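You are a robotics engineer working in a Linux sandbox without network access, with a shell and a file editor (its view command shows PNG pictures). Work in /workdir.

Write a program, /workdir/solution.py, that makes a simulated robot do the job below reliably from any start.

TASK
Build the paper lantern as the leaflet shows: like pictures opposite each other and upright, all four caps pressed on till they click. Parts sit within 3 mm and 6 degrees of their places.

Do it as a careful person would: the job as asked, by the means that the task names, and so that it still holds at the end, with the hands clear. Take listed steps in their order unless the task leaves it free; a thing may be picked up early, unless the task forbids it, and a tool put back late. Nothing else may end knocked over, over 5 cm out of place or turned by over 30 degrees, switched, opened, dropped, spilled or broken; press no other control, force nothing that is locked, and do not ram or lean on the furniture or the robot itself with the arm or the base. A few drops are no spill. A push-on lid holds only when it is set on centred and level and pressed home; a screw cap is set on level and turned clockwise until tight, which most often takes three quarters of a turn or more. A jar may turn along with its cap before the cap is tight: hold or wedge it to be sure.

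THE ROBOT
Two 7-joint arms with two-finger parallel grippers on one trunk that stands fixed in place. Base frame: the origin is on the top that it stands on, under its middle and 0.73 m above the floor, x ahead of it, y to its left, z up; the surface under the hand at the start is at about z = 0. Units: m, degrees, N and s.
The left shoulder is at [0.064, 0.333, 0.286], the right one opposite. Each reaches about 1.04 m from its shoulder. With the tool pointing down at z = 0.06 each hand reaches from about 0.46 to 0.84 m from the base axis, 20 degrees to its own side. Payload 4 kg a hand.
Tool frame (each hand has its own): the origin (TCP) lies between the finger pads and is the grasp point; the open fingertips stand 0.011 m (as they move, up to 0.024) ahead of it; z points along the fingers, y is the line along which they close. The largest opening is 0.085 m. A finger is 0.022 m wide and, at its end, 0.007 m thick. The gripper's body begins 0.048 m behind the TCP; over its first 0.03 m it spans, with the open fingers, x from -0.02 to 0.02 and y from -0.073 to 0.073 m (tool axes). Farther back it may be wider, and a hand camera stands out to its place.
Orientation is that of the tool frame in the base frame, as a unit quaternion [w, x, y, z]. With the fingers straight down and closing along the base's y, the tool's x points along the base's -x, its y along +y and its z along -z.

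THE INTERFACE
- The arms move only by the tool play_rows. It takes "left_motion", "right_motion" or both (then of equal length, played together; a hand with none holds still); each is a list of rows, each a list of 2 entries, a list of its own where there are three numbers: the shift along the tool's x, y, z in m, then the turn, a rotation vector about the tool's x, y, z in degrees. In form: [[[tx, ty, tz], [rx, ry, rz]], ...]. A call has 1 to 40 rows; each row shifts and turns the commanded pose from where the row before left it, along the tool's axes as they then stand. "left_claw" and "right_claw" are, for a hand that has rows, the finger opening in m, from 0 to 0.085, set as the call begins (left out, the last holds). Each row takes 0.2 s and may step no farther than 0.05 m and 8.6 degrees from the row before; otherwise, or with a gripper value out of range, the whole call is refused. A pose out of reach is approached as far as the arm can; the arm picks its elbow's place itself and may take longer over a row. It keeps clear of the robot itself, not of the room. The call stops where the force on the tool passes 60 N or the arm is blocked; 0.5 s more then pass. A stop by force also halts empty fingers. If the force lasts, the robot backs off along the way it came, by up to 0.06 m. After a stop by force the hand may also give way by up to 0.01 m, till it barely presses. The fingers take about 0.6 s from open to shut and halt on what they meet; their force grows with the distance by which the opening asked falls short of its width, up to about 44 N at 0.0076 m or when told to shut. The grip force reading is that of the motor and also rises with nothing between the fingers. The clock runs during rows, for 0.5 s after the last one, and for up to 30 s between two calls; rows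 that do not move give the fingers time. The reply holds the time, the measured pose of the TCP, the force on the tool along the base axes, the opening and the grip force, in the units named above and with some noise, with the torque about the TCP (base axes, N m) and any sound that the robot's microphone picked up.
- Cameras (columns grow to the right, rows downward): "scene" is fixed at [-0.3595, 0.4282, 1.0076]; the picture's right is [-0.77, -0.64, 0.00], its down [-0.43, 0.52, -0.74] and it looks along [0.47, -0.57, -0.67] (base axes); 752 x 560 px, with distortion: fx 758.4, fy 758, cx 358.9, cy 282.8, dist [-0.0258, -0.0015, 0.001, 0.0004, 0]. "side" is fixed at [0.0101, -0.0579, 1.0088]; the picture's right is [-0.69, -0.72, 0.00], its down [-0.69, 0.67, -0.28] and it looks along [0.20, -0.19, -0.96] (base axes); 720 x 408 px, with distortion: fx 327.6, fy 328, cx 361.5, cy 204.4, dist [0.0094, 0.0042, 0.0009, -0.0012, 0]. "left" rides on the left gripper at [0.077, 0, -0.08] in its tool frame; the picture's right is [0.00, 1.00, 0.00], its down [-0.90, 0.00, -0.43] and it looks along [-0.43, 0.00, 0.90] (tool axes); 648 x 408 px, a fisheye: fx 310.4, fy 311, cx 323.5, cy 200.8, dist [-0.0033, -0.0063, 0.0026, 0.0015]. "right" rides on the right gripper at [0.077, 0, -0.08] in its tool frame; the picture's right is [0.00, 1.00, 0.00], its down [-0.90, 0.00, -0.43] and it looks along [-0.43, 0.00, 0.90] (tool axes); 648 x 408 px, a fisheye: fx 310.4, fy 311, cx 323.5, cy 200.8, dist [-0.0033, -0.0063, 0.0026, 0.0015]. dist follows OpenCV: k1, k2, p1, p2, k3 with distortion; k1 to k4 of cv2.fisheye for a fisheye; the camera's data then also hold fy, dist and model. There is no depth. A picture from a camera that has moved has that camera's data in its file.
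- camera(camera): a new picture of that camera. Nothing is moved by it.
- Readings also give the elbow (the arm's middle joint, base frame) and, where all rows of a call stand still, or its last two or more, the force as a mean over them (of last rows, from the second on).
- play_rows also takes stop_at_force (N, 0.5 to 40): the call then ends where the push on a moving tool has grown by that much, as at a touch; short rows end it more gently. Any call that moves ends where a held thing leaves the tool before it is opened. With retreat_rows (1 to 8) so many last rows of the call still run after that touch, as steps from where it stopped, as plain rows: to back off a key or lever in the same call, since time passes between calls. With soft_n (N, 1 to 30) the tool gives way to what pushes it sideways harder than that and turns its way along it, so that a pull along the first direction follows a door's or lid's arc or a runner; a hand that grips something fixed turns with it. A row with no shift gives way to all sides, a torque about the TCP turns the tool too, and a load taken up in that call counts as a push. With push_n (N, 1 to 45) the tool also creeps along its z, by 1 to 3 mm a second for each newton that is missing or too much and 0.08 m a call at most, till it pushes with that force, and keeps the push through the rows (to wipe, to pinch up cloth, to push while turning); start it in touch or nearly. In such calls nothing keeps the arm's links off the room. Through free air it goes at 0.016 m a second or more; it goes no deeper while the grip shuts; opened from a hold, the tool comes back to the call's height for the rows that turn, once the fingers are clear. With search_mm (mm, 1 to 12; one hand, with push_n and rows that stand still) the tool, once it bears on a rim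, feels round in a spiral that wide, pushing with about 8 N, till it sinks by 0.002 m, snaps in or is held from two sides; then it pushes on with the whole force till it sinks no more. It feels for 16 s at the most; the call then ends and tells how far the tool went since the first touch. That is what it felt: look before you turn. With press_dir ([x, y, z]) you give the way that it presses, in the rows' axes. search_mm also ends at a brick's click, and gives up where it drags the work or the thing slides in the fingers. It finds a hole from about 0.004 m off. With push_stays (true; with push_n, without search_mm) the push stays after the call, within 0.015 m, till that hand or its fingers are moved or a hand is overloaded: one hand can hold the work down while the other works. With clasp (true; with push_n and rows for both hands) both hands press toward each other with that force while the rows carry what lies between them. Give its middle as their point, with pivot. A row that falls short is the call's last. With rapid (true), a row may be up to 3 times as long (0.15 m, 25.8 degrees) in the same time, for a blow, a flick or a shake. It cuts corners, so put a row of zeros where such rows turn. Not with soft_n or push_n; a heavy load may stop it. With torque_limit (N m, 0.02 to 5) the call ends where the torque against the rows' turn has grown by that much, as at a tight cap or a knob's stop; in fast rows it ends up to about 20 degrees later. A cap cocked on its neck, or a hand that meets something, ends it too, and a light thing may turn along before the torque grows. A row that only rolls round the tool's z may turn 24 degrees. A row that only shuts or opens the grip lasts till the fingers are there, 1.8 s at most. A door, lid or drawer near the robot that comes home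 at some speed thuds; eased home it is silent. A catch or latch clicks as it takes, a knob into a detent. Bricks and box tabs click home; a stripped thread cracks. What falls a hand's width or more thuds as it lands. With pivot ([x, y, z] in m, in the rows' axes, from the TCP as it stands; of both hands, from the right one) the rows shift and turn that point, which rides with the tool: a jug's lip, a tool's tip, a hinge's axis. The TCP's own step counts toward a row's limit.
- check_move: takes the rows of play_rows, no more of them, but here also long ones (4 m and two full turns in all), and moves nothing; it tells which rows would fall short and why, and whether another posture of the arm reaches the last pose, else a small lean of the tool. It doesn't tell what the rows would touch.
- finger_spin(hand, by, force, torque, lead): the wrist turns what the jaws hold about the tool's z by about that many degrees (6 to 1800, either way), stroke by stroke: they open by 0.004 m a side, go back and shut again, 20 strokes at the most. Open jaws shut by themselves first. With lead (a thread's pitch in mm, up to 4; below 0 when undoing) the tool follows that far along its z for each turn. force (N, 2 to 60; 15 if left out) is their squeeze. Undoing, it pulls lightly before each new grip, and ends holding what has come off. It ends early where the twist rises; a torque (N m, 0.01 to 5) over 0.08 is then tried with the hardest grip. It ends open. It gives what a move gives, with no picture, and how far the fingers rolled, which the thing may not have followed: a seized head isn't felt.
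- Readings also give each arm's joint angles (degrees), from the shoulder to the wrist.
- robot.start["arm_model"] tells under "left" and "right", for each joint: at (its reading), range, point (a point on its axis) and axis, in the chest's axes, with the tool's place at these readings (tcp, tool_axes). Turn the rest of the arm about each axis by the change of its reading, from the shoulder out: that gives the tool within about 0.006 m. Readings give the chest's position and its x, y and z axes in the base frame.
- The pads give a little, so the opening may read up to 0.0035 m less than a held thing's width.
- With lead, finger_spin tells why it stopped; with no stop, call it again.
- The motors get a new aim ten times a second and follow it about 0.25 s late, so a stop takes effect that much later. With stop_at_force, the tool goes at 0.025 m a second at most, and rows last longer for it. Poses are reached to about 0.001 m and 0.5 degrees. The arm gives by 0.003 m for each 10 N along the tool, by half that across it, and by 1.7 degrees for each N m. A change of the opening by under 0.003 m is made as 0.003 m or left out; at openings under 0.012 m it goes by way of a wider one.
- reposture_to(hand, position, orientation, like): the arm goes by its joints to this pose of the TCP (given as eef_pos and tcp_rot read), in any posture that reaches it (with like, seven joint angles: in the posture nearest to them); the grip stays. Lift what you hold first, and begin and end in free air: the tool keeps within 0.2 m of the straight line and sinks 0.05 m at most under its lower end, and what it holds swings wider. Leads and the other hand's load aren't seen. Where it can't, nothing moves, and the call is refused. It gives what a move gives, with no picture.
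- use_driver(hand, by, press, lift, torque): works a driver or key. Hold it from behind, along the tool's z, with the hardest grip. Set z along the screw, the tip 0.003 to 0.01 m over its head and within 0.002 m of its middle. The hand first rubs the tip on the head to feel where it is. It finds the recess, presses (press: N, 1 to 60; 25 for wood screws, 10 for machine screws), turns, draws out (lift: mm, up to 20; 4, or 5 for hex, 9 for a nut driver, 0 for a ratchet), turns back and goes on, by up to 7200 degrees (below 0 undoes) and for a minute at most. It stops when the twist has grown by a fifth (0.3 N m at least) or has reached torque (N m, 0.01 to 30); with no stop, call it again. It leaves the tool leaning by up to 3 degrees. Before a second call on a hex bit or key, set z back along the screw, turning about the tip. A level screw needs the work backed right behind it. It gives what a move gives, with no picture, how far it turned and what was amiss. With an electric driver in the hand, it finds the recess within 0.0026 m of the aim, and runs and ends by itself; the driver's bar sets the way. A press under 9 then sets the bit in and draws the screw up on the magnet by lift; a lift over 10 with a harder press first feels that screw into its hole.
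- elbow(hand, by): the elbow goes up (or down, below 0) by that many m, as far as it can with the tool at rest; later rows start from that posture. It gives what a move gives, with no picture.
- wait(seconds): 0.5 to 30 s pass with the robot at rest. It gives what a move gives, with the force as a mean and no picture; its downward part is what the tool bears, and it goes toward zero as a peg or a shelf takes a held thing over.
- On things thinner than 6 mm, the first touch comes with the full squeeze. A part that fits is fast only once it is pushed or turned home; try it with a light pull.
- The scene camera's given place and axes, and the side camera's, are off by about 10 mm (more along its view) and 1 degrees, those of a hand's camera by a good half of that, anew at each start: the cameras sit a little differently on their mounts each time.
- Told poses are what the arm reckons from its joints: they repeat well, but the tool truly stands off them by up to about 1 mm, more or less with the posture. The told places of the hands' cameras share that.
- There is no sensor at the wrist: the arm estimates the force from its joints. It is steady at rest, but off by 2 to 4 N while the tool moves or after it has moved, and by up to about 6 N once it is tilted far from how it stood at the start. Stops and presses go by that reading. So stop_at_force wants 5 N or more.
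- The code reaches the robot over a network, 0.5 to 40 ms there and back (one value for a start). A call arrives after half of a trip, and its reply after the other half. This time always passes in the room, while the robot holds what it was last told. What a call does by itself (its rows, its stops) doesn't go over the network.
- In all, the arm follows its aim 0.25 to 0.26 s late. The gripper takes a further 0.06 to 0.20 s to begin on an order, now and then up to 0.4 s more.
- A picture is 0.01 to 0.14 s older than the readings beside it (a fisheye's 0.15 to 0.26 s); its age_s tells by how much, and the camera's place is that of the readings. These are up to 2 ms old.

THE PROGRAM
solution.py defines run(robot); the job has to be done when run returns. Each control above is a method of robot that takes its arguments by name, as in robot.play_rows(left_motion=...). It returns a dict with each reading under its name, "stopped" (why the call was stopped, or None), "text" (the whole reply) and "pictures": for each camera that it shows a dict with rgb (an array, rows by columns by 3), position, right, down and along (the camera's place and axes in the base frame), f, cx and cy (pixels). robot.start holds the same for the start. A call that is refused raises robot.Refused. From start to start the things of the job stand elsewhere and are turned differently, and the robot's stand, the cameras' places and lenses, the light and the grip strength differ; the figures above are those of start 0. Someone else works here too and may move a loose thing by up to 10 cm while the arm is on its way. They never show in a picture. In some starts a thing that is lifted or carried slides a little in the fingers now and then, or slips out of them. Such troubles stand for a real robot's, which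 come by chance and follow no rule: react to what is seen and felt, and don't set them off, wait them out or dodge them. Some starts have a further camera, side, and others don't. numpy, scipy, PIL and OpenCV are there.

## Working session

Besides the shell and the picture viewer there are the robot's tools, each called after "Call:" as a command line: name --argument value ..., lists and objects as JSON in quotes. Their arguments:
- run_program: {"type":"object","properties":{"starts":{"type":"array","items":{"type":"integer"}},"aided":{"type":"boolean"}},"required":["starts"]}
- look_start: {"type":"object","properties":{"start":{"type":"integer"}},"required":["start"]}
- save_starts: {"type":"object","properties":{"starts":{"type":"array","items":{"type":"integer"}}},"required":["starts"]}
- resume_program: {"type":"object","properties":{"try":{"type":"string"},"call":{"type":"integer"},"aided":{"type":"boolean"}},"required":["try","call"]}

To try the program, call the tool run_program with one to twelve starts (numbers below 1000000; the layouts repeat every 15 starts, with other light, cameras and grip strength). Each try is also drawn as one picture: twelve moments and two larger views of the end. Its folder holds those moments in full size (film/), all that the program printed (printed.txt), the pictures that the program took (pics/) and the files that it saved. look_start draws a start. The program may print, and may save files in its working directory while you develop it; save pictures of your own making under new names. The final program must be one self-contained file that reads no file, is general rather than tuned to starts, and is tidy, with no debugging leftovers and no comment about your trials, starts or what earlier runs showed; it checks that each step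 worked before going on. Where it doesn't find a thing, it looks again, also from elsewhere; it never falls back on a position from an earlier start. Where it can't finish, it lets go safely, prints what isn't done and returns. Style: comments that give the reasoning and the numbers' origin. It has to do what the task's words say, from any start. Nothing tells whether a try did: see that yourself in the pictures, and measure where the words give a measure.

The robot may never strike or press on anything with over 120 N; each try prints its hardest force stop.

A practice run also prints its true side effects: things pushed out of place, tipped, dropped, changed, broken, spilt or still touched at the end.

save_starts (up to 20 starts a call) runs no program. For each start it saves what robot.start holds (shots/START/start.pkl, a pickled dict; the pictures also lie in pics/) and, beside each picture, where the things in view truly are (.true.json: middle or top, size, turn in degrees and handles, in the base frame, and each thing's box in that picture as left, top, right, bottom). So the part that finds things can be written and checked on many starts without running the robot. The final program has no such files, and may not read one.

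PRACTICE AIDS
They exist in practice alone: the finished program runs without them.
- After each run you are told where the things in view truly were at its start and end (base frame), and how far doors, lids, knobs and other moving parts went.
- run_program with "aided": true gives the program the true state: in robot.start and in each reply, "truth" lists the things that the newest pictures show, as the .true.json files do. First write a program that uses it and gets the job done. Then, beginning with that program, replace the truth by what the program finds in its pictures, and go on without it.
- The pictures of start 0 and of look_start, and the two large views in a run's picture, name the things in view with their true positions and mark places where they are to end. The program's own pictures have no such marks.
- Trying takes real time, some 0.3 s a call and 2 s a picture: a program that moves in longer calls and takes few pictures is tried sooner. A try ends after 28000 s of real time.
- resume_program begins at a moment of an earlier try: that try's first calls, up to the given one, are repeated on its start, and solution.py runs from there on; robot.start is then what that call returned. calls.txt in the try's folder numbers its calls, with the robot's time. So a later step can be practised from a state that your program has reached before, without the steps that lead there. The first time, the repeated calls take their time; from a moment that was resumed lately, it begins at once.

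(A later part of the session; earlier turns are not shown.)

```bash
cd /workdir && cat src/70_job.py
```

```text
# --------------------------------------------------------------------------------------- building

# The leaflet's steps: the kind of part, its picture, and which of the base's seats for that kind it takes.
STEPS = [('candle', None, [0]), ('post', None, [0, 1, 2, 3]), ('panel', 'toadstool', [0, 2]), ('panel', 'fir', [1, 3]),
         ('crown', None, [0]), ('cap', None, [0, 1, 2, 3])]
# How a part may be off between the pads, which leave it free in their own plane only.
IN_HAND = (0.0007, 0.0003, 0.001, 0.3, 1.2, 0)
TURNED = (0.001, 0.0003, 0.0005, 0.3, 4, 0)         # its height is known by touch
SLID = (0.004, 0.0003, 0.006, 0.3, 6, 0)
# Where a part is tried in turn, along the tool's x and y. The second try is set on the rim on purpose: that
# tells how far the part has slid. The camera judges x less well, as it looks at the part from that side.
RETRIES = [(0, 0), (0, 0.007), (0, 0), (0.0015, 0), (-0.0015, 0), (0, 0.0012), (0, -0.0012), (0.003, 0), (-0.003, 0)]
PATIENCE = 30       # mishaps after which the job is given up


class Builder:
    def __init__(self, cell):
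        self.cell, self.base = cell, cell.base
        self.clicked = []           # caps that were heard to click
        self.silent = []            # caps, once for each press that gave no click
        self.move = None            # the move under way
        self.aim = None             # the tool pose that it is making for
        self.refused_by = []        # hosts that the part in hand would not go into
        self.misses = 0             # how often in a row a part seemed to be out of its place
        self.missed = []            # parts in the lantern, once for each time that they were gone for in vain

    def build(self):
        for _ in range(PATIENCE):
            try:
                self.recover()
                while self.undone():
                    self.advance()
                return self.check_lantern()
            except Trouble as trouble:
                print('Going on after this:', trouble)
                self.note(trouble)
        raise Stuck('too many things went wrong')

    def undone(self):
        """The steps that are not done, each as a name, its loose parts and its free seats."""
        taken, steps = [thing.seat for thing in self.cell.things], []
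        for kind, picture, numbers in STEPS:
            seats = [self.base.seats[kind][number] for number in numbers]
            parts = [part for part in self.cell.all(kind) if part.picture == picture]
            placed = [part for part in parts if part.seat in seats]
            if kind == 'cap' and (unpressed := [cap for cap in placed if not cap.built_in]):
                steps.append(('press the caps', unpressed, []))
            if len(placed) < len(seats):
                steps.append((' '.join(filter(None, ('put in', str(len(seats) - len(placed)), picture, kind))),
                              [part for part in parts if part not in placed],
                              [seat for seat in seats if seat not in taken]))
        return steps

    def advance(self):
        _, parts, seats = self.undone()[0]
        if not parts:
            raise Stuck('a part is missing')
        if not seats:
            return self.press(parts[0])
        for part in self.cell.family(self.base)[1:]:
            part.built_in |= part.kind != 'cap' and part.seat in self.base.seats[part.kind]
        move = self.move = self.choose(parts, seats)
        if move.hand.held is None:
            self.fetch(move)
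        self.deliver(move)
        self.move = None
        self.check_part(move)

    # ------------------------------------------------------------------------------ choosing

    def choose(self, parts, seats):
        """The next move. A part that has strayed or sits askew comes first, as it may be in the way of the rest."""
        cell = self.cell
        held = [[hand.held] for hand in cell.hands if hand.held is not None]
        first = [part for part in parts if part.host is self.base or part.strayed]
        for some in held or [[part] for part in first] + [[part for part in parts if part not in first]]:
            if some and some[0].host is self.base and self.missed.count(some[0]) > 2:
                self.leave(some[0], seats)
            if some and (move := self.plan(some, seats, some[0] in parts)):
                return move
        part = (held or [first or parts])[0][0]
        if self.refused_by or any(hand.barred for hand in cell.hands):
            for failures in (self.refused_by, *(hand.barred for hand in cell.hands)):
                failures.clear()
            raise Trouble(f'every way with the {part.kind} has failed once')
        if part.host is self.base:
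            self.leave(part, seats)
        if not part.strayed:
            part.strayed = True
            raise Trouble(f'none of the usual grips serves for the {part.kind}')
        if part.host is None and not held and self.shove(part):
            cell.lose(part)
            raise Trouble(f'the {part.kind} lay awkwardly and had to be pushed aside')
        raise Stuck(f'neither arm can bring the {part.kind} to its place')

    def leave(self, part, seats):
        """Gives up on a part that seems askew in the lantern; the last check tells whether it really is."""
        part.seat = min(seats, key=lambda seat: length(place_of(seat.pose) - part.place))
        raise Trouble(f'the {part.kind} cannot be gripped again and stays as it is')

    def plan(self, parts, seats, wanted):
        """A move straight into the lantern if there is one, else to where the part can be gripped anew."""
        move = best_move(self.cell.hands, parts, seats) if wanted and self.base not in self.refused_by else None
        for further in (1, 2) if wanted else (0,):
            move = move or next(filter(None, (self.way_down(part, seats, further) for part in parts)), None)
        return move

    def way_down(self, part, seats=(), further=0, upright=False):
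        """The best move that sets a part down outside the lantern, or None.

        If further is given, so many more moves at most have to bring it on to one of the seats. A
        post that lies awkwardly needs two: it is laid where it can be stood up in its rack.
        """
        spare = [seat for seat in self.cell.spare_seats(part) if seat.host not in self.refused_by
                 and (seat.pose[2, 2] > 0.9 or not upright)]
        moves = filter(None, (next(moves, None) for moves in offers_for(self.cell.hands, part, spare)))
        moves = sorted(moves, key=lambda move: move.cost + 90 * (move.goal[2, 2] < 0.9)
                       + 150 * length(place_of(move.goal) - part.place))
        return next((move for move in moves
                     if (not further or self.leads_on(move, seats, further)) and move.path() is not None), None)

    def leads_on(self, move, seats, further):
        """Whether a part could go on to one of the seats from where a move leaves it."""
        cell, things, there = self.cell, self.cell.things, Thing(move.thing.kind, move.landing, move.seat)
        cell.things, there.strayed = [there if thing is move.thing else thing for thing in things], move.thing.strayed
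        onward = (self.way_down(there, seats, further - 1, upright=True) if further > 1
                  else best_move(cell.hands, [there], seats))
        cell.things = things
        return onward is not None

    # ----------------------------------------------------------------------------- one part

    def shove(self, part):
        """Pushes a part to where the hands have more room, and tells whether there was a way to do so."""
        for push, hand in itertools.product(pushes_for(self.cell.hands, part, self.cell.table), self.cell.hands):
            for over, behind, *_, end, risen in ways_to_push(hand, part, push)[:4]:
                try:
                    hand.go(over, 0)
                except OutOfReach:
                    continue
                if hand.can_follow([behind, end, risen]):
                    self.cell.doubted = part.place
                    if not hand.feel(behind, 8):
                        hand.feel(end, 10)
                    hand.straight(shift(z=0.05) @ hand.tool, 0.015)
                    return True
        return False

    def fetch(self, move):
        cell, hand, thing, handling = self.cell, move.hand, move.thing, HANDLING[move.thing.kind]
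        self.aim = thing.pose @ move.grip
        hand.go(self.aim @ shift(z=-handling.standoff), opening_for(thing))
        views, group = [hand.steady_look()], cell.family(thing.host or thing)
        score = best_fit(views, group, cell.things, [(group[0].pose, STEADY, 5), (group[0].pose, FLAT, 12)])
        if thing.host:
            ways = [(thing.pose, PLAY.get(thing.kind, SNUG), 5)]
            score = min(score, best_fit(views, [thing], cell.things, ways, thing.pose) + 0.15)
        # A poor picture must not outweigh a second look for ever.
        if score < 0.5 / (1 + 0.5 * self.misses) and filling(views, group, cell.things)[1] > SPECK:
            self.misses += 1
            if thing.strayed and thing.host is None:        # it may lie in another attitude than was thought
                cell.lose(thing)
            raise Trouble(f'the {thing.kind} is not where it was')
        self.misses, self.aim = 0, thing.pose @ move.grip
        pick, rise = self.aim, lift_height(thing)
        if not hand.can_follow([pick, shift(z=rise) @ pick]):
            raise OutOfReach(f'the {hand.side} arm cannot take the {thing.kind} that way')
        path = move.path()
        if path is None or not hand.can_follow([pick, *thinned(np.vstack(path)), move.goal @ move.grip]):
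            self.aim = move.goal @ move.grip
            raise OutOfReach(f'the {hand.side} arm cannot bring the {thing.kind} to its place that way')
        hand.settle(pick @ shift(z=-handling.standoff + 0.015))
        if hand.feel(pick, 8):
            hand.barred.append(pick)
            raise Trouble(f'the fingers met something on their way to the {thing.kind}')
        hand.settle(pick)
        hand.grasp(thing, move.grip)
        hand.straight(shift(z=rise) @ hand.tool, 0.015)
        self.look_at_held(hand)

    def look_at_held(self, hand, host=None, touched=False):
        """Corrects how the held part sits in the fingers and, in the same picture, where its host stands.

        The camera sees the plane of the pads edge-on, so a slide and a turn look much alike. They
        are told apart only once the part has touched down, and given a free rein only then, or
        when the picture does not fit at all.
        """
        cell, thing, views = self.cell, hand.held, [hand.steady_look()]
        pads = hand.tool @ shift(z=0.011)
        frame = pads @ turn('y', np.degrees(np.arctan2(pads[2, 0], pads[2, 2])))
        turns = pads @ turn('y', (-5, 5, -12, 12, -25, 25, -45, 45)) @ inverse(pads)
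        if touched:
            ways = [(slide @ thing.pose, TURNED, 12) for slide in (np.eye(4), *turns[:4])]
        else:
            ways = [(thing.pose, IN_HAND, 6)]
            ways += [(slide @ thing.pose, SLID, 12) for slide in (*turns[2:], shift(z=-0.005), shift(z=-0.014))]
        best_fit(views, [thing], cell.things, ways[:1] if thing.kind == 'cap' else ways, frame,
                 *((0.05, 0.9) if touched else (0.25, 0.5)))
        hand.grip = inverse(thing.pose) @ hand.tool
        if host is not None:
            ways = [(host.pose, (0.001, 0.001, 0, 0, 0, 0.5), 6), (host.pose, FLAT, 12)]
            group = cell.family(host)
            if filling(views, group, cell.things)[1] > SPECK and best_fit(
                    views, group, cell.things, ways, bonus=0.25) < 0.35 / (1 + self.misses):
                self.misses += 1
                raise Trouble(f'the {host.kind} is not where it was')

    def deliver(self, move):
        hand, thing, handling = move.hand, move.thing, HANDLING[move.thing.kind]
        self.aim, clicks = move.goal @ hand.grip, self.cell.clicks
        self.check_hold(move)
        hand.go(shift(z=move.seat.entry + handling.hover) @ self.aim)
        self.check_hold(move)
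        self.put_in(move)
        hand.held, thing.pose, thing.seat = None, move.landing, move.seat
        self.refused_by, self.misses = [], 0
        hand.set_fingers(handling.width + 0.014)
        hand.straight(hand.tool @ shift(z=-handling.standoff), 0.02)
        if thing.kind == 'cap' and thing.host is self.base and self.cell.clicks > clicks:
            self.clicked.append(thing)

    def check_hold(self, move):
        """Fingers that have closed further hold a cap by its dome, where it tilts: it has to be gripped anew."""
        if move.thing.kind == 'cap' and move.seat.host and move.hand.reading('opening') < move.hand.gripped - 0.0008:
            self.refused_by.append(move.seat.host)
            raise Trouble('the cap has slid in the fingers')

    def put_in(self, move):
        """Lowers the held part into its seat until it touches. One that stops early is lifted and tried again.

        A cap is let go just above the bead of its pin, and pressed afterwards. A panel that catches by
        one corner turns in the fingers from about 6 N on and would prise the posts apart, so it creeps in.
        """
        hand, thing, seat, handling = move.hand, move.thing, move.seat, HANDLING[move.thing.kind]
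        end = 0.003 if thing.kind == 'cap' and seat.host is self.base else (move.landing - move.goal)[2, 3] - 0.004
        for attempt, offset in enumerate(RETRIES):
            if attempt != 1:
                self.look_at_held(hand, seat.host, attempt > 1)
            home = shift(*hand.tool[:2, :2] @ offset) @ move.goal @ hand.grip
            hand.settle(shift(z=seat.entry + handling.hover) @ home)
            stopped = handling.sag > 0.01 and hand.feel(shift(z=seat.entry + 0.011) @ home, 8)
            if not stopped:
                hand.settle(shift(z=seat.entry + 0.011) @ home)
                stopped = thing.kind == 'panel' and hand.creep(shift(z=seat.entry - 0.007) @ home, 3 + 0.5 * attempt)
            if not stopped:
                hand.feel(shift(z=end) @ home, handling.push)
            height = thing.place[2] - move.goal[2, 3]
            if seat.host is None or height < min(0.7 * seat.entry, handling.hover):
                return
            if height > seat.entry - 0.005:         # it stands on the rim, which tells how far it has slid
                end -= max(0, height - seat.entry) * (end < 0)
                thing.pose = shift(z=seat.entry - height) @ thing.pose
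                hand.grip, height = inverse(thing.pose) @ hand.tool, seat.entry
            hand.straight(shift(z=seat.entry + handling.hover - height) @ hand.tool, 0.015)
        self.refused_by.append(seat.host)
        raise Trouble(f'the {thing.kind} does not go into the {seat.host.kind}')

    def press(self, cap):
        """Presses a cap home with the shut fingertips: in a grip it would ride up between the pads.

        A cap clicks at 14 to 21 N and sinks by 1.3 mm as it does. The arm gives about 0.6 mm for each newton.
        """
        cell, top = self.cell, cap.place + (0, 0, CAP_HEIGHT)
        hands = sorted(cell.hands, key=lambda hand: length(place_of(hand.tool) - top))
        hand = next((hand for hand in hands if hand.aim_at(top, fingertips(0) + 0.025, 0)), None)
        if hand is None:
            raise Stuck('neither arm can press a cap')
        tool = hand.tool
        edge = np.clip(-0.05 * tool[2, :2], -0.007, 0.007)      # a leaning hand presses with its lower edge
        tool[:3, 3] = top - tool[:3, :3] @ (*edge, fingertips(0))
        hand.play([STILL] * 3, 0)
        hand.settle(shift(z=0.016) @ tool)
        clicks, sunk = cell.clicks, 0
        hand.feel(shift(z=0.005) @ tool, 8)
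        hand.play([STILL] * 3)
        at_rest = hand.reading('contact_force')[2]
        while sunk < 0.04 and hand.tool[2, 3] > tool[2, 3] - 0.006:
            aim = tool.copy()
            aim[2, 3], sunk = hand.tool[2, 3] - 0.003, sunk + 0.003
            hand.play(rows_through([hand.tool, aim]) + [STILL] * 2)
            if cell.clicks > clicks and cap not in self.clicked:
                self.clicked.append(cap)
            if hand.reading('contact_force')[2] - at_rest > (24 if cap in self.clicked else 38):
                break
        bare = hand.tool[2, 3] < tool[2, 3] - 0.006
        hand.straight(shift(z=sunk + 0.03) @ hand.tool, 0.015)
        self.silent += [cap] * (cap not in self.clicked)
        cap.built_in = cap in self.clicked or self.silent.count(cap) > 2
        if not cap.built_in:
            cell.doubted = cap.place
            if bare:
                cell.lose(cap)
            raise Trouble('the fingers met no cap' if bare else 'a cap did not click')

    # ------------------------------------------------------------------------------- checks

    def check_part(self, move):
        """Looks at a part that was let go, from above and from its outer side."""
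        cell, thing, views = self.cell, move.thing, [move.hand.steady_look()]
        cell.doubted = thing.place
        if thing.kind == 'cap' and thing.host is None:      # let go from over the table, it may roll or tip
            cell.lose(thing)
            return cell.review(thing.place)
        if thing.host is self.base:
            x, y, _ = thing.middle - self.base.place
            outward = np.degrees(np.arctan2(y, x)) if np.hypot(x, y) > 0.02 else 180
            views += filter(None, [move.hand.view_of(thing.middle, 0.15, 45, outward)])
        checked = [thing.host] * (thing.host is not None) + [thing] * (thing not in self.clicked)
        if not all(cell.verify(views, each) for each in checked):
            raise Trouble(f'the {thing.kind} is not where it was put')
        if move.seat.host is self.base and thing.seat is not move.seat:
            raise Trouble(f'the {thing.kind} does not sit right')
        cell.doubted = None

    def check_lantern(self):
        """Looks at the finished lantern from two corners, and gives what is amiss."""
        cell = self.cell
        views = cell.look_round(self.base.place + (0, 0, 0.1), 0.17, yaw_of(self.base.pose) + np.array([45, 225]), 55)
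        amiss = ['a cap was not heard to click' for cap in cell.all('cap') if cap not in self.clicked]
        for part in cell.family(self.base):
            filled, pixels = filling(views, [part], cell.things)
            if pixels > SPECK and filled < 0.4 and part.kind != 'candle':     # the candle stands in the shade
                amiss.append(f'a {part.kind} does not show in its place')
            if part.host is self.base and not stands_in(part, part.seat):
                amiss.append(f'a {part.kind} sits askew')
            if part.kind == 'panel' and picture_on(views, part, cell.things) not in (None, part.picture):
                amiss.append(f'the picture opposite a {part.picture} is not the same')
        return amiss

    # ------------------------------------------------------------------------------ mishaps

    def note(self, trouble):
        """Learns from a move that failed: a pose is not tried again, or its place is looked at."""
        if self.move is not None and isinstance(trouble, OutOfReach):
            self.move.hand.barred.append(self.aim)
        elif self.move is not None:
            self.cell.doubted = self.move.thing.middle
            self.missed += [self.move.thing] * (self.move.thing.host is self.base)

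    def recover(self):
        """Takes the hand out of the work the way that it came in, and brings the model up to date."""
        cell, move, self.move = self.cell, self.move, None
        if move is not None:
            hand, handling = move.hand, HANDLING[move.thing.kind]
            if hand.held is None:
                hand.set_fingers(max(hand.reading('opening'), handling.width + 0.014))
            ways_out = [hand.tool @ shift(z=-0.06)] * (hand.held is None) + [shift(z=0.03) @ hand.tool]
            free = hand.room().allows(np.array(ways_out), hand.tool_balls(), 0)
            if free.any():
                hand.straight(ways_out[free.argmax()], 0.015)
        if cell.doubted is not None or cell.lost:
            cell.review(cell.lost[0][0].place if cell.doubted is None else cell.doubted)

    def put_away(self):
        """Sets down what is still in a hand: in a spare place, or else wherever it touches first."""
        for hand in self.cell.hands:
            try:
                self.refused_by = []
                if hand.held is not None and (move := self.way_down(hand.held)):
                    self.deliver(move)
            except Trouble as trouble:
                print('While setting a part down:', trouble)
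            if hand.held is not None:
                hand.held = None
                hand.feel(shift(z=-hand.tool[2, 3]) @ hand.tool, 8)
                hand.set_fingers(hand.reading('opening') + 0.014)
                hand.straight(hand.tool @ shift(z=-0.06))


def run(robot):
    cell, builder = Cell(robot), None
    try:
        cell.survey()
        cell.inspect('post')
        cell.inspect('panel')
        builder = Builder(cell)
        amiss = builder.build()
        print('Not done: ' + ', '.join(amiss) if amiss else 'The lantern is built.')
    except (Trouble, Stuck) as reason:
        print('Cannot finish:', reason)
        print('Not done:', ', '.join(step[0] for step in builder.undone()) if builder else 'all steps')
    try:
        if builder:
            builder.put_away()
        for hand in cell.hands:
            hand.park()
    except Trouble as trouble:
        print('The hands could not be taken clear:', trouble)
```

```bash
cd /workdir && cat dev/exp14.py dev/feas2.py dev/cases.py dev/resume.py dev/build.sh
```

```text
def _run(robot):
    cell = restored(robot, '034_start0', 147); L, R = cell.hands
    cell.things = [t for t in cell.things if t.kind != 'panel' or t.host]
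    def truth():
        T = robot.r.camera(camera='scene').get('truth')
        return [(x['centre'], x['yaw'], x['tilt']) for x in T if ('panel' in x['name'] and x['centre'][1] > 0.08)]
    def show(what): print(what, *[(np.round(place_of(h.tool) * 1000, 1), h.reading('contact_force')) for h in cell.hands], truth())
    (c, yaw, _), = truth()
    F = on_table(c[0], c[1], wrap(yaw, 90)) @ shift(0, _OFF)      # x across the panel; top toward +y
    def tool(h, out, side, gap):
        return F @ turn('z', h) @ shift(0.052 + gap, 0, 0.0) @ turn('y', out) @ turn('x', side) @ turn('z', 180) @ DOWN @ shift(0.011, -0.005 * np.sign(side), -fingertips(0))
    balls = hand_balls(0); best = []
    for h in (0, 180):
        for o1, s1, o2, s2 in itertools.product((_OUT,), (10, -10, 20, -20, 30, -30), repeat=2):
            T = [tool(h, o1, s1, 0.005), tool(h + 180, o2, s2, 0.005)]
            ok = [hand.room(planning=True).allows(np.array([shift(z=0.003) @ t, shift(z=0.16) @ t]), balls, 0).all() for hand, t in zip(cell.hands, T)]
            if all(ok):
                (a, ra), (b, rb) = [hand.arm.balls(hand.arm.solve(t), balls) for hand, t in zip(cell.hands, T)]
                gap = (length(a[:, None] - b) - ra[:, None] - rb).min()
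                if gap > 0.005: best.append((o1 + o2 + abs(s1) + abs(s2), gap, h, o1, s1, o2, s2))
    best.sort(); print(len(best), best[:3]); _, _, h, o1, s1, o2, s2 = best[0]
    T = [tool(h, o1, s1, 0.005), tool(h + 180, o2, s2, 0.005)]
    far = [tool(h, o1, s1, 0.08), tool(h + 180, o2, s2, 0.08)]
    R.go(shift(z=0.08) @ far[1], 0)
    L.reposture(L.raised(20, L.arm.solve(T[0])[6])); L.travel(shift(z=0.08) @ far[0], 0)
    for hand, t in zip(cell.hands, T):
        hand.straight(shift(z=0.03) @ t); hand.settle(shift(z=0.004) @ t); hand.creep(shift(z=-0.008) @ t, 3); sunk = hand.tool[2, 3] - t[2, 3]; print('sunk', sunk)
        pass
    show('down')
    def both(motions, **k):
        rows = {hand.side + '_motion': rows_through([hand.tool, *(m @ hand.tool for m in motions)]) for hand in cell.hands}
        r = cell.call('play_rows', **rows, **k)
    x = F[:3, 0] * (1 if h == 0 else -1)
    for n in range(12):
        cell.call('play_rows', **{hand.side + '_motion': rows_through([hand.tool, shift(*(s * 0.0015 * x)) @ hand.tool]) + [STILL] * 2 for hand, s in zip(cell.hands, (-1, 1))}); show('in')
        if (np.array(L.reading('contact_force')) - R.reading('contact_force')) @ x / 2 > _PUSH: break
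    both([np.eye(4)] * 3); show('still')
    for n in range(2):
        both([shift(z=z) for z in np.linspace(0, 0.08, 12)[1:]] + [shift(z=0.08)] * 2); show('up')
    def twist(angles):
        rows = {}
        for hand, a, t, sd in zip(cell.hands, angles, T, (s1, s2)):
            p = place_of(hand.tool @ shift(-0.011, 0.005 * np.sign(sd) * _Y, fingertips(0) - 0.0025))
            about = on_table(p[0], p[1], yaw_of(F), p[2])
            rows[hand.side + '_motion'] = rows_through([about @ turn('x', b) @ inverse(about) @ hand.tool for b in np.linspace(0, a, 9)]) + [STILL] * 2
        cell.call('play_rows', **rows); show(angles)
    sg = np.sign(s1) * (1 if h == 0 else -1)
    for n in range(4):
        twist((20 * sg, -20 * sg)); twist((-20 * sg, 20 * sg))
    L.steady_look(); R.steady_look()
import sys; sys.path.insert(0,'dev')
from bench_slide import *
from cases import *
G=0.03
def scoops(p):
    """tool poses in the panel frame, final grip direction, mismatch"""
    up=np.sign(p.pose[2,1]) or 1; out=[]
    for h in QUARTERS:     # 0: top edge
        half,wide=(0.065,0.052) if h%180==0 else (0.052,0.065)
        for along in np.arange(-0.05,0.051,0.0125):
            if abs(along)>wide-0.006: continue
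            for psi in range(-45,46,15):
                for m in (0,12,24,36):
                    for depth in (0.011,0.018):
                        e=shift(z=0.065)@turn('y',h)@shift(along,-up*0.0027,half)@turn('y',psi)@DOWN
                        # lower corner of the edge is e's origin; tool y along panel y
                        t=e@turn('x',up*m)@shift(0,up*(G/2-0.003-0.011*abs(np.tan(np.radians(psi)))*np.sin(np.radians(m))),depth-fingertips(G))
                        for roll in (0,180): out.append((t@turn('z',roll),abs(wrap(h+psi)),m))
    return out
def scoopable(c,p):
    L=scoops(p); T=p.pose@np.array([x[0] for x in L]); ang=np.array([x[1] for x in L]); m=np.array([x[2] for x in L]); ok=lean_of(T)<80
    T,ang,m=T[ok],ang[ok],m[ok]; balls=hand_balls(G); res=np.zeros(len(T),bool)
    ways=np.stack([T@shift(z=-0.05),T@shift(z=-0.025),T,shift(z=0.05)@T],1)
    own=gaps_to([p],carry(ways[:,:3],balls[:,:3]),balls[:,3]).min((1,2))>0.0005
    for h in c.hands:
        r=h.room([p],planning=True); k=np.flatnonzero(own); k=k[r.allows(ways[k,2],balls,0.001)]
        if len(k): res[k[r.allows(ways[k],balls,0.001).all(1)]]=True
    return ang[res],m[res]
def claspable(c,p):
    up=np.sign(p.pose[2,1]) or 1
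    F=p.pose@shift(z=0.065)@turn('x',-90*up)   # z up out of the face
    balls=hand_balls(0); n=0
    rooms=[h.room([p],planning=True) for h in c.hands]
    for h in QUARTERS:
        half=0.052 if h%180==0 else 0.065
        for off in (0,0.02,-0.02):
            S=[]
            for room,hh,o in zip(rooms,(h,h+180),(off,-off)):
                T=np.array([F@turn('z',hh)@shift(half+0.003,o,-0.0005)@turn('y',out)@turn('x',side)@turn('z',180)@DOWN@shift(0.011,-0.005*np.sign(side),-fingertips(0)) for out in (5,15,30) for side in (0,20,-20,40,-40)])
                ways=np.stack([shift(z=0.002)@T,shift(z=0.05)@T,shift(z=0.1)@T],1)
                T=T[room.allows(ways,balls,0.0).all(1)]
                S.append([room.arm.balls(room.arm.solve(t),balls) for t in T])
            n+=any((length(a[0][:,None]-b[0])-a[1][:,None]-b[1]).min()>0 for a in S[0] for b in S[1])
    return n
def real():
    for run in ('024_start3','026_start61','032_start2000','032_start2001'):
        S=load(run); ns=list(S); c=cell_at(S[ns[-1]]); l=laid_out(int(run.split('start')[1])%15); c.table,c.border=l.table,l.border
        for h in c.hands: h.held=None
        yield run,c,[p for p in c.all('panel') if p.strayed][0]
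if __name__=='__main__':
    for name,c,p in itertools.chain(real(),cases()):
        t0=time.time(); a,m=scoopable(c,p)
        rooms=[h.room([p],planning=True) for h in c.hands]
        print(name,'t%.0f z%.0f'%(np.degrees(np.arccos(min(1,abs(p.pose[2,1])))),p.middle[2]*1e3),'scoop',len(a),'top',(a<65).sum(),'foot',(a>115).sum(),'least m',m.min() if len(m) else '-','clasp',claspable(c,p),'raise',any(ways_to_raise(c.hands,rooms,lying(p),0.002)),'%.0fs'%(time.time()-t0),flush=True)
import sys; sys.path.insert(0,'dev')
from common import *
def cases(pat='runs/*/fall*.pkl'):
    seen=[]
    for f in sorted(glob.glob(pat)):
        d=pickle.load(open(f,'rb')); s=int(f.split('start')[1].split('/')[0]); c=laid_out(s%15)
        T=[Thing(k,p.copy()) for k,p,_,_ in d['things']]
        for t,x in zip(T,d['things']):
            t.picture=x[2]
            if x[3] is not None: t.seat=Seat(T[x[3]],inverse(T[x[3]].pose)@t.pose,0.014)
        p=T[d['n']]; p.strayed=True
        c.things=[t for t in T if t is p or t.kind!='panel' or t.host]
        yield f.split('/')[1][4:]+f[-5],c,p
def plan_view(c,p,scale=420,extra=()):
    im=np.full((400,400,3),235,np.uint8); o=np.r_[0.3,np.clip(p.middle[1],-0.2,0.2)]
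    px=lambda P:np.int32(np.c_[200-(P[:,1]-o[1])*scale,200-(P[:,0]-o[0])*scale])
    cv2.fillConvexPoly(im,cv2.convexHull(px(carry(c.table.pose,c.table.solids[0].points))),(230,200,170))
    col={'brown':(40,50,90),'orange':(60,140,230),'wood':(120,200,220),'white':(255,255,255)}
    for t in sorted(c.things,key=lambda t:(t is p,t.middle[2]))+list(extra):
        for s in t.solids:
            if not s.mark:
                h=cv2.convexHull(px(carry(t.pose,s.points)))
                if t is p or t in extra: cv2.polylines(im,[h],True,(0,0,255) if t is p else (0,160,0),1)
                else: cv2.fillConvexPoly(im,h,col.get(s.colour,(0,0,0))); cv2.polylines(im,[h],True,(0,0,0),1)
    for t in (p,*extra):
        a=px(carry(t.pose,[(0,0,0.065),(0,0,0.13)])); cv2.line(im,tuple(a[0].tolist()),tuple(a[1].tolist()),(0,0,255),1)
    for q in [h.arm.foot for h in c.hands]+[np.zeros(3)]: cv2.circle(im,tuple(px(q[None])[0].tolist()),int(0.05*scale),(90,90,90),-1)
    return im
if __name__=='__main__':
    ims=[]
    for name,c,p in cases():
        im=plan_view(c,p); cv2.putText(im,'%s t%.0f z%.0f'%(name,np.degrees(np.arccos(abs(p.pose[2,1]))),p.middle[2]*1e3),(5,15),0,0.5,(0,0,0)); ims.append(im)
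    mont(ims,5,400,'/tmp/m.png')


# ===== development: go on from a saved model =====
def restored(robot, run, n):
    shots = _pk.load(open('/workdir/runs/%s/shots.pkl' % run, 'rb'))['shots']
    s = [x for x in shots if x['n'] <= n and x['cam'] != 'scene'][-1]
    start = dict(_pk.load(open('/workdir/shots/0/start.pkl', 'rb'))); start.update(robot.start); robot.start = start
    c = Cell(robot); c.readings = robot.last = robot.wait(seconds=0.5); T = []
    for k, p, pic, host in s['things']: t = Thing(k, p.copy()); t.picture = pic; T.append(t)
    c.things = T
    for t, x in zip(T, s['things']):
        if x[3] is not None: t.seat = Seat(T[x[3]], inverse(T[x[3]].pose) @ t.pose, 0.014); t.seat = c.seat_of(t) or t.seat
        t.strayed = t.pose[2, 2] < 0.95
    for h, m in zip(c.hands, s['mounts']): h.mount = m.copy(); h.doubt = 0.003
    g = np.array([(x, y) for x in np.arange(0.1, 0.6, 0.02) for y in np.arange(-0.6, 0.6, 0.02)]); c.spots = g[np.argsort(length(g - (0.4, 0)))]
    return c
def _truth(name, far=0.02):
    return [(x['centre'], x['yaw'], x['tilt']) for x in _LOG['spy'].r.camera(camera='scene').get('truth') if name in x['name'] and x['tilt'] > 3]
#!/bin/bash
# usage: build.sh [extra file appended]
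cd /workdir; cat src/[0-9]*.py "$@" > solution.py; python -c "import ast;ast.parse(open('solution.py').read())"
```

```bash
cd /workdir && cat dev/trace.py dev/drop.py dev/drop4.py dev/exp4.py dev/common.py dev/ed.py; ls dev/lay
```

```text
# ===== development tracing =====
import pickle as _pk, time as _tm, sys as _sys
np.set_printoptions(precision=3, suppress=True, linewidth=220)
_LOG = {'shots': [], 'truth': None, 't0': _tm.time(), 'log': open('log.txt', 'w')}
def _wrap(cls, name, after):
    f = getattr(cls, name)
    def g(*a, **k):
        r = f(*a, **k); after(r, *a, **k); return r
    setattr(cls, name, g)
class _Spy:
    def __init__(s, r): s.r = r; s.start = r.start; s.Refused = r.Refused; s.n = 0; s.last = r.start
    def __getattr__(s, name):
        def f(**k):
            s.n += 1
            try: r = getattr(s.r, name)(**k)
            except s.r.Refused as e: print('  REFUSED', name, e); raise
            if r.get('truth'): _LOG['truth'] = r['truth']
            if name == 'camera':
                d = dict(r['pictures'][k['camera']]); cell = _LOG.get('cell')
                d.update(cam=k['camera'], truth=r.get('truth'), n=s.n, state={a: b for a, b in s.last.items() if a not in ('pictures', 'truth', 'text')},
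                         tag='/'.join(_sys._getframe(i).f_code.co_name for i in (3, 4)),
                         things=[(t.kind, t.pose.copy(), t.picture, cell.things.index(t.host) if t.host in cell.things else None) for t in cell.things], mounts=[h.mount.copy() for h in cell.hands],
                         held=[None if h.held is None else cell.things.index(h.held) for h in cell.hands])
                d.pop('rgb'); d['file'] = 'pics/%03d_%s.png' % (s.n, k['camera']); _LOG['shots'].append(d)
            elif name == 'check_move':
                if 'every row is in reach' not in r['text']: print('  [%d] CHECK' % s.n, r['text'][:420].replace('\n', ' | '), 'joints', s.last[list(k)[0].split('_')[0] + '_joint angles'])
            else:
                s.last = r
                h = k.get('hand') or list(k)[0].split('_')[0]
                if h in ('left', 'right'):
                    rows = k.get(h + '_motion') or []; tot = np.sum([x[0] for x in rows], 0) * 1e3 if rows else ''
                    T = next(x for x in _LOG['cell'].hands if x.side == h); _LOG['cell'].readings = r
                    print(s.n, '%.1f' % r['time_s'], h[0], '<'.join(_sys._getframe(i).f_code.co_name for i in range(3, 8) if _sys._getframe(i).f_code.co_name[0] != '<' and _sys._getframe(i).f_code.co_name != 'play'), len(rows), np.round(tot, 1) if rows else '', k.get(h + '_claw', ''), '->', r[h + '_eef_pos'], 'lean %.1f yaw %.1f' % (lean_of(T.tool), yaw_of(T.tool)),
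                          'F', r[h + '_contact_force'], 'op', r[h + '_opening'], r[h + '_grasp_force'], 'q', np.round(r[h + '_joint angles']).astype(int).tolist(), r['stopped'] or '', file=_LOG['log'])
                ex = [l[:110] for l in r['text'].split('\n') if not l.startswith(('left_', 'right_', 'chest', 'time_s', 'stopped', 'head pan')) and 'joints allow a turn' not in l]
                if r['stopped'] or ex:
                    h = k.get('hand') or list(k)[0].split('_')[0]
                    print('  [%d] t=%.1f %s' % (s.n, r['time_s'], name), (r['stopped'] or '')[:60], ex, r[h + '_eef_pos'], 'F', r[h + '_contact_force'], r[h + '_opening'], r[h + '_grasp_force'])
            return r
        return f
_wrap(Cell, '__init__', lambda r, s, robot: _LOG.update(cell=s))
_NAMES = {'base': 'base', 'candle': 'candle', 'post': 'grooved', 'panel': ' panel', 'crown': 'crown', 'cap': 'cap', 'leaflet': 'leaflet', 'panel rack': 'panel rack'}
def _vs(t):
    L = [x for x in _LOG['truth'] or [] if _NAMES.get(t.kind, '?') in x['name']]
    if not L: return ''
    x = min(L, key=lambda x: length(np.array(x['centre']) - t.middle))
    per = {'base': 90, 'crown': 90, 'post': 360, 'leaflet': 360, 'cap': 1, 'candle': 1}.get(t.kind, 180)
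    return 'err %s %.1f t%s %s' % (((t.middle - x['centre']) * 1e3).round(1), wrap(yaw_of(t.pose) - x['yaw'], per), x['tilt'], x['name'].split()[0] if t.kind == 'panel' else '')
_best_fit = best_fit
def best_fit(views, group, things, ways, *a, **k):
    old = group[0].middle, group[0].pose
    r = _best_fit(views, group, things, ways, *a, **k)
    who = _sys._getframe(1).f_code.co_name
    if who in ('verify', 'try_at'):
        f = _sys._getframe(2)
        while f.f_code.co_name[0] == '<': f = f.f_back
        who = f.f_code.co_name
    print('    [%d] %s %s(%d) %.2f by %s %.1f %s' % (_LOG['spy'].n, who, group[0].kind, len(group), r, ((group[0].middle - old[0]) * 1e3).round(1), apart(old[1], group[0].pose)[1], _vs(group[0])))
    return r
_choose = Builder.choose
def _chosen(*a, **k):
    t = _tm.process_time(); m = _choose(*a, **k)
    if m: print('MOVE [%d] t=%.0f %s %s %s to %s cost %.0f lean %.0f/%.0f cpu %.1f' % (_LOG['spy'].n, _LOG['spy'].last['time_s'], m.hand.side, m.thing.kind, m.thing.place, m.seat.host.kind if m.seat.host else place_of(m.goal), m.cost, lean_of(m.thing.pose @ m.grip), lean_of(m.goal @ m.grip), _tm.process_time() - t))
    return m
Builder.choose = _chosen
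def _after_cal(r, s, views):
    for h in s.hands: m = step_between(np.eye(4), h.mount); print('  mount', h.side, m[:3] * 1e3, np.degrees(m[3:]))
_wrap(Cell, 'calibrate', _after_cal)
_run = run
def run(robot):
    _LOG['spy'] = _Spy(robot)
    try: _run(_LOG['spy'])
    finally:
        _LOG['log'].close(); _pk.dump(dict(shots=_LOG['shots'], truth=_LOG['truth']), open('shots.pkl', 'wb'))
        for x in _LOG['spy'].r.camera(camera='scene').get('truth') or []:
            print('END', x['name'], x['centre'], x['yaw'], x['tilt'])
        print('real time %.0f s, cpu %.0f s' % (_tm.time() - _LOG['t0'], _tm.process_time())); print(' ' * 3000)


# ===== development: let parts fall on purpose =====
import zlib as _zl
_DROP = {'rng': None, 'count': 0}
_play = Hand.play
def _dropping(self, rows, opening=None, **guards):
    if _DROP['rng'] is None:
        _DROP['rng'] = np.random.default_rng(_zl.crc32(str(self.cell.robot.start['left_joint angles']).encode() + self.cell.robot.start['pictures']['scene']['rgb'].tobytes()[:5000]))
    names = [_sys._getframe(i).f_code.co_name for i in (1, 2, 3)]
    if self.held is not None and names == ['travel', 'go', 'deliver'] and not self.held.strayed and _DROP['count'] < _MOST:
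        kind = self.held.kind
        if _DROP['rng'].uniform() < _CHANCE.get(kind, 0):
            k = int(_DROP['rng'].uniform(0.05, 0.9) * len(rows)); _DROP['count'] += 1
            _play(self, rows[:k]) if k else None
            print('NOTE dropping', kind, 'at', place_of(self.tool), 'call', _LOG['spy'].n)
            try: return _play(self, rows[k:k + 3] + [STILL] * 2, HANDLING[kind].width + 0.008)
            finally:
                _LOG['spy'].r.wait(seconds=2)
                print('NOTE lies', [(x['centre'], x['tilt']) for x in _LOG['spy'].r.camera(camera='scene').get('truth') or [] if _NAMES[kind] in x['name'] and 'rack' not in x['name'] and not any(length(t.middle - x['centre']) < 0.008 for t in self.cell.all(kind))])
    return _play(self, rows, opening, **guards)
Hand.play = _dropping


# ===== development: where do panels come to lie? =====
_D = {'rng': None, 'n': 0}
_play = Hand.play
_travel = Hand.travel
def _dropping(self, target, opening=None):
    if self.held is None or self.held.kind != 'panel' or self.held.strayed: return _travel(self, target, opening)
    if _D['rng'] is None: _D['rng'] = np.random.default_rng(int(self.cell.robot.start['pictures']['scene']['rgb'].sum()))
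    legs = self.room().route(self.posture(), self.arm.solve(target), self.tool_balls(opening), self.held)
    if legs is None: raise OutOfReach('no path')
    legs[0][0], legs[-1][-1] = self.tool, target
    rows = [row for leg in legs for row in rows_through([leg[0], *spaced(leg, 0.03)]) + [STILL]]
    k = int(_D['rng'].uniform(0.05, 1) * len(rows))
    self.play(rows[:k]) if k else None
    print('NOTE dropping at row', k, 'of', len(rows), place_of(self.tool), 'call', _LOG['spy'].n)
    try: self.play(rows[k:k + 3] + [STILL] * 2, 0.013)
    finally: _LOG['spy'].r.wait(seconds=2)
Hand.travel = _dropping
_choose2 = Builder.choose
def _skip(self, parts, seats):
    try: return _choose2(self, parts, seats)
    except Stuck as e:
        p = next(p for p in parts if p.strayed)
        c = self.cell
        print('NOTE lies', p.middle, 'up', p.pose[2, :3], _vs(p), 'call', _LOG['spy'].n)
        _pk.dump(dict(things=[(t.kind, t.pose, t.picture, c.things.index(t.host) if t.host in c.things else None) for t in c.things], n=c.things.index(p), table=(c.table.pose, c.table.solids[0].half), call=_LOG['spy'].n), open('fall%d.pkl' % _D['n'], 'wb')); _D['n'] += 1
        p.picture = 'gone'
        raise Trouble('skipped')
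Builder.choose = _skip
Builder.shove = lambda *a: False
_undone = Builder.undone
def _some(self):
    L = [s for s in _undone(self) if s[1] and 'crown' not in s[0] and 'cap' not in s[0]]
    if not L and _sys._getframe(1).f_code.co_name == 'build': raise Stuck('done')
    return L
Builder.undone = _some


def _run(robot):
    cell = restored(robot, '030_start1002', 875)
    cell.table = Thing('table', on_table(0.408, -0.233, 45), solids=[block((0.742, 1.4, FILM), (0, 0, 0), 'table')]); cell.border = [border_of(cell.table)]
    for t in cell.things:
        if t.host is cell.base: cell.take_seat(t); t.built_in = t.kind != 'cap'
    b = Builder(cell)
    for cap in [c for c in cell.all('cap') if c.host is cell.base][:-1]: cap.built_in = True; b.clicked.append(cap)
    print([(t.kind, t.place, t.built_in) for t in cell.all('cap')])
    print(b.build())
import sys,pickle,json,glob,time,os; sys.path.insert(0,'/workdir'); sys.path.insert(0,'/workdir/dev')
from solution import *
from mont import mont
np.set_printoptions(precision=3,suppress=True,linewidth=200)
NAMES={'lantern base':'base','battery candle':'candle','grooved post':'post','toadstool panel':'panel','fir panel':'panel','crown frame':'crown','post cap':'cap','panel rack':'panel rack','paper lantern leaflet':'leaflet'}
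def truth_things(L,racks=True):
    T=[]
    for t in L:
        k=NAMES.get(t['name'])
        if not k: continue
        c=t['centre']; th=Thing(k,on_table(c[0],c[1],t['yaw'],c[2]-t['size'][2]/2 if k in('post','panel') or c[2]>0.04 and k!='leaflet' else 0))
        if k=='panel': th.picture=t['name'].split()[0]
        T.append(th)
    P=[t for t in T if t.kind=='post']
    if racks and len(P)==4:
        xy=np.array([p.place[:2] for p in P]); d=np.linalg.svd(xy-xy.mean(0))[2][0]
        T.append(Thing('post rack',on_table(*xy.mean(0),np.degrees(np.arctan2(d[1],d[0])))))
    return T
def seat_up(T):
    for t in T:
        R=[r for r in T if r.kind==t.kind+' rack']
        if R: t.seat=Seat(R[0],inverse(R[0].pose)@t.pose,SEATS[R[0].kind][t.kind][1])
    return T
def layout(s):
    seen={}
    files=[f for ss in range(s%15,60,15) for f in glob.glob(f'/workdir/shots/{ss}/pics/*.true.json')]
    L=[t for f in files for t in json.load(open(f))['things']]
    for f in glob.glob('/workdir/dev/extra_truth/%d_*.json'%(s%15)): L+=json.load(open(f))
    for t in L:
        if not any(k[0]==t['name'] and np.linalg.norm(np.array(k[1])-t['centre'])<0.01 for k in seen): seen[(t['name'],tuple(t['centre']))]=t
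    return truth_things(list(seen.values()))
def draw(view,things,scale=2,im=None,col=(255,0,255)):
    if im is None: im=cv2.resize(view.rgb,None,fx=scale,fy=scale,interpolation=cv2.INTER_CUBIC)[:,:,::-1].copy()
    for th in things:
        for s in th.solids:
            P=carry(th.pose,s.points); eye=place_of(view.pose); d=unit(P.mean(0)-eye); a=unit(np.cross(d,[0.3,0.5,0.8])); b=np.cross(d,a)
            r=P-eye; z=r@d
            if z.min()<=0.001: continue
            h=ConvexHull(np.c_[r@a/z,r@b/z]).vertices
            for i,j in zip(h,np.roll(h,1)):
                uv=view.pixels(np.linspace(P[i],P[j],8)); cv2.polylines(im,[np.int32(((uv+.5)*scale-.5)*16)],False,col,1,cv2.LINE_AA,4)
    return im
_m=pickle.load(open('/workdir/shots/0/start.pkl','rb'))
ARMS={k:Arm(_m['arm_model'][k],np.array(_m['chest position'])) for k in('left','right')}
class FakeHand:
    def __init__(s): s.mount=np.eye(4); s.doubt=0.007
def tool_of(st,h):
    w,x,y,z=st[h+'_tcp_rot']; T=shift(*st[h+'_eef_pos']); T[:3,:3]=Rotation.from_quat([x,y,z,w]).as_matrix(); return T
def mkview(d,hands):
    h=d['cam']; st=d['state']; B=[]
    for k,a in ARMS.items():
        hb=hand_balls(st[k+'_opening']); p,r=a.balls(np.array(st[k+'_joint angles'])*a.signs,hb); p[:len(hb)]=carry(tool_of(st,k),hb[:,:3])
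        B+=[np.c_[p,r],np.c_[np.linspace(a.foot,a.shoulder,8),np.full(8,0.05)]]
    for a,b,r in Room.MAST: B.append(np.c_[np.linspace(a,b,25),np.full(25,r)])
    return View(d,hands[h],np.vstack(B))
def classim(v):
    C={'table':(255,128,0),'brown':(0,0,255),'orange':(0,200,255),'wood':(0,255,0),'white':(255,0,255)}
    im=sum(v.colour(k)[...,None]/255*np.array(c) for k,c in C.items())
    return np.uint8(np.clip(im,0,255)*(0.3+0.7*v.clear[...,None]/255))
def full_layout(s):
    T=layout(s)
    if not any(t.kind=='panel rack' for t in T):
        P=[t for t in T if t.kind=='panel']; c=np.mean([p.place for p in P],0); T.append(Thing('panel rack',on_table(c[0],c[1],yaw_of(P[0].pose))))
    return seat_up(T)
PARK={'left':np.array([70,5,0,75,0,100,0.]),'right':np.array([-70,5,0,75,0,100,0.])}

class PlanHand:
    def __init__(s,side,T): s.side=side; s.arm=ARMS[side]; s.T=T; s.held=None; s.avoids=lambda t:False
    def room(s,without=(),planning=True):
        o='left' if s.side=='right' else 'right'; P={'left':np.array([75,5,0,75,0,100,0.]),'right':np.array([-75,5,0,75,0,100,0.])}
        return Room(s.arm,[t for t in s.T if t not in without],ARMS[o],P[o])
def load(run):
    d=pickle.load(open(f'/workdir/runs/{run}/shots.pkl','rb'))
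    F=sorted([f for f in os.listdir(f'/workdir/runs/{run}/pics') if f.endswith('.png') and not f.startswith('000')],key=lambda f:int(f.split('_')[0]))
    d['shots']=[s for s in d['shots'] if s['cam']!='scene']; F=[f for f in F if 'scene' not in f and 'side' not in f]; F=F[len(F)-len(d['shots']):]
    for s,f in zip(d['shots'],F): s['run']=run; s['file']='pics/'+f; assert s['cam'] in f,(s['n'],f)
    return {s['n']:s for s in d['shots'] if s['cam'] in('left','right')}
def shot(s):
    H={k:FakeHand() for k in('left','right')}
    for k,m in zip(H,s['mounts']): H[k].mount=m.copy(); H[k].doubt=0.003
    d=dict(s); d['rgb']=cv2.imread(f"/workdir/runs/{s['run']}/{s['file']}")[:,:,::-1].copy()
    T=[]
    for k,p,pic,host in s['things']: t=Thing(k,p.copy()); t.picture=pic; T.append(t)
    for t,x in zip(T,s['things']):
        if x[3] is not None: t.seat=Seat(T[x[3]],inverse(T[x[3]].pose)@t.pose,0.014)
    return mkview(d,H),T
def dots(view,group,things,im,scale=2):
    p,n,c=outline(view,group,things)
    if len(p):
        off,st=edges(view,p,n,c,3); met=((st>0.2)&(np.abs(off)<1.3)).any(1)
        for uv,m in zip(view.pixels(p),met): cv2.circle(im,tuple(np.int32((uv+.5)*scale-.5).tolist()),1,(0,255,0) if m else (0,0,255),-1)
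    return im
def cell_at(s):
    """A Cell with the model and readings of a saved shot; its robot cannot move."""
    class R: pass
    r=R(); r.start=dict(_m); r.start.update(s['state']); r.Refused=RuntimeError
    c=Cell(r); v,T=shot(s); c.things=T
    for h,m,k in zip(c.hands,s['mounts'],s['held']):
        h.mount=m.copy(); h.doubt=0.003
        if k is not None: h.held=T[k]; h.grip=inverse(T[k].pose)@h.tool
    for t in T:
        if t.host is not None: t.seat=c.seat_of(t) or t.seat
        t.strayed=t.pose[2,2]<0.95
    g=np.array([(x,y) for x in np.arange(0.1,0.6,0.02) for y in np.arange(-0.6,0.6,0.02)]); c.spots=g[np.argsort(length(g-(0.4,0)))]
    return c
def views_of(S,ns,c):
    H={h.side:h for h in c.hands}; V=[]
    for n in ns:
        d=dict(S[n]); d['rgb']=cv2.imread(f"/workdir/runs/{d['run']}/{d['file']}")[:,:,::-1].copy(); V.append(mkview(d,H))
    return V
def table_of(S):
    ns=list(S); first=[n for n in ns if S[n]['tag'].endswith('fetch')]; c=cell_at(S[max(n for n in ns if n<first[0])])
    return Map(views_of(S,ns[:20],c),c.things,(0.3,0),1.1,0.01).table()
def plain_views(run,lo,hi,c):
    """Views of a run without trace: the arm is reckoned from the camera's pose."""
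    V=[]
    for f in sorted(glob.glob(f'/workdir/runs/{run}/pics/*.json'),key=lambda f:int(os.path.basename(f).split('_')[0])):
        n,side=os.path.basename(f)[:-5].split('_')[:2]
        if lo<=int(n)<=hi and side in('left','right'):
            d=json.load(open(f)); d['rgb']=cv2.imread(f[:-5]+'.png')[:,:,::-1].copy(); h=[h for h in c.hands if h.side==side][0]
            cam=shift(*d['position']); cam[:3,:3]=np.array([d['right'],d['down'],d['along']]).T
            rel=shift(0.077,0,-0.08); a=np.radians(25.5); rel[:3,:3]=np.array([[0,1,0],[-np.cos(a),0,-np.sin(a)],[-np.sin(a),0,np.cos(a)]]).T
            tool=cam@inverse(rel); B=[]
            for x in c.hands:
                hb=hand_balls(0.085); p,r=x.arm.balls(x.arm.solve(tool) if x is h else x.parked,hb); B+=[np.c_[p,r],np.c_[np.linspace(x.arm.foot,x.arm.shoulder,8),np.full(8,0.05)]]
            for a,b,r in Room.MAST: B.append(np.c_[np.linspace(a,b,25),np.full(25,r)])
            v=View(d,h,np.vstack(B)); v.n=int(n); V.append(v)
    return V
def laid_out(s):
    """The cell of a layout as it was known at the first fetch."""
    r,n,pose,half=pickle.load(open('/workdir/dev/lay/lay%d.pkl'%s,'rb')); c=cell_at(load(r)[n])
    c.table=Thing('table',pose,solids=[block((*(2*half[:2]),FILM),(0,0,-FILM),'table')]); c.border=[border_of(c.table,*c.all('leaflet'))]
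    return c
def sub(path, old, new, count=1):
    path='/workdir/src/'+path if not path.startswith(('/','dev')) else path
    s=open(path).read()
    assert s.count(old)>=1,(path,old[:70])
    open(path,'w').write(s.replace(old,new,count))
def between(path,a,b,new):
    path='/workdir/src/'+path if not path.startswith(('/','dev')) else path
    s=open(path).read(); i=s.index(a); j=s.index(b,i) if b else len(s)
    open(path,'w').write(s[:i]+new+s[j:])
T,A,V,P,H,C,J='10_things.py 20_arms.py 30_vision.py 40_plans.py 50_hands.py 60_cell.py 70_job.py'.split()
lay0.pkl
lay1.pkl
lay10.pkl
lay11.pkl
lay12.pkl
lay13.pkl
lay14.pkl
lay2.pkl
lay3.pkl
lay4.pkl
lay5.pkl
lay6.pkl
lay7.pkl
lay8.pkl
lay9.pkl
```

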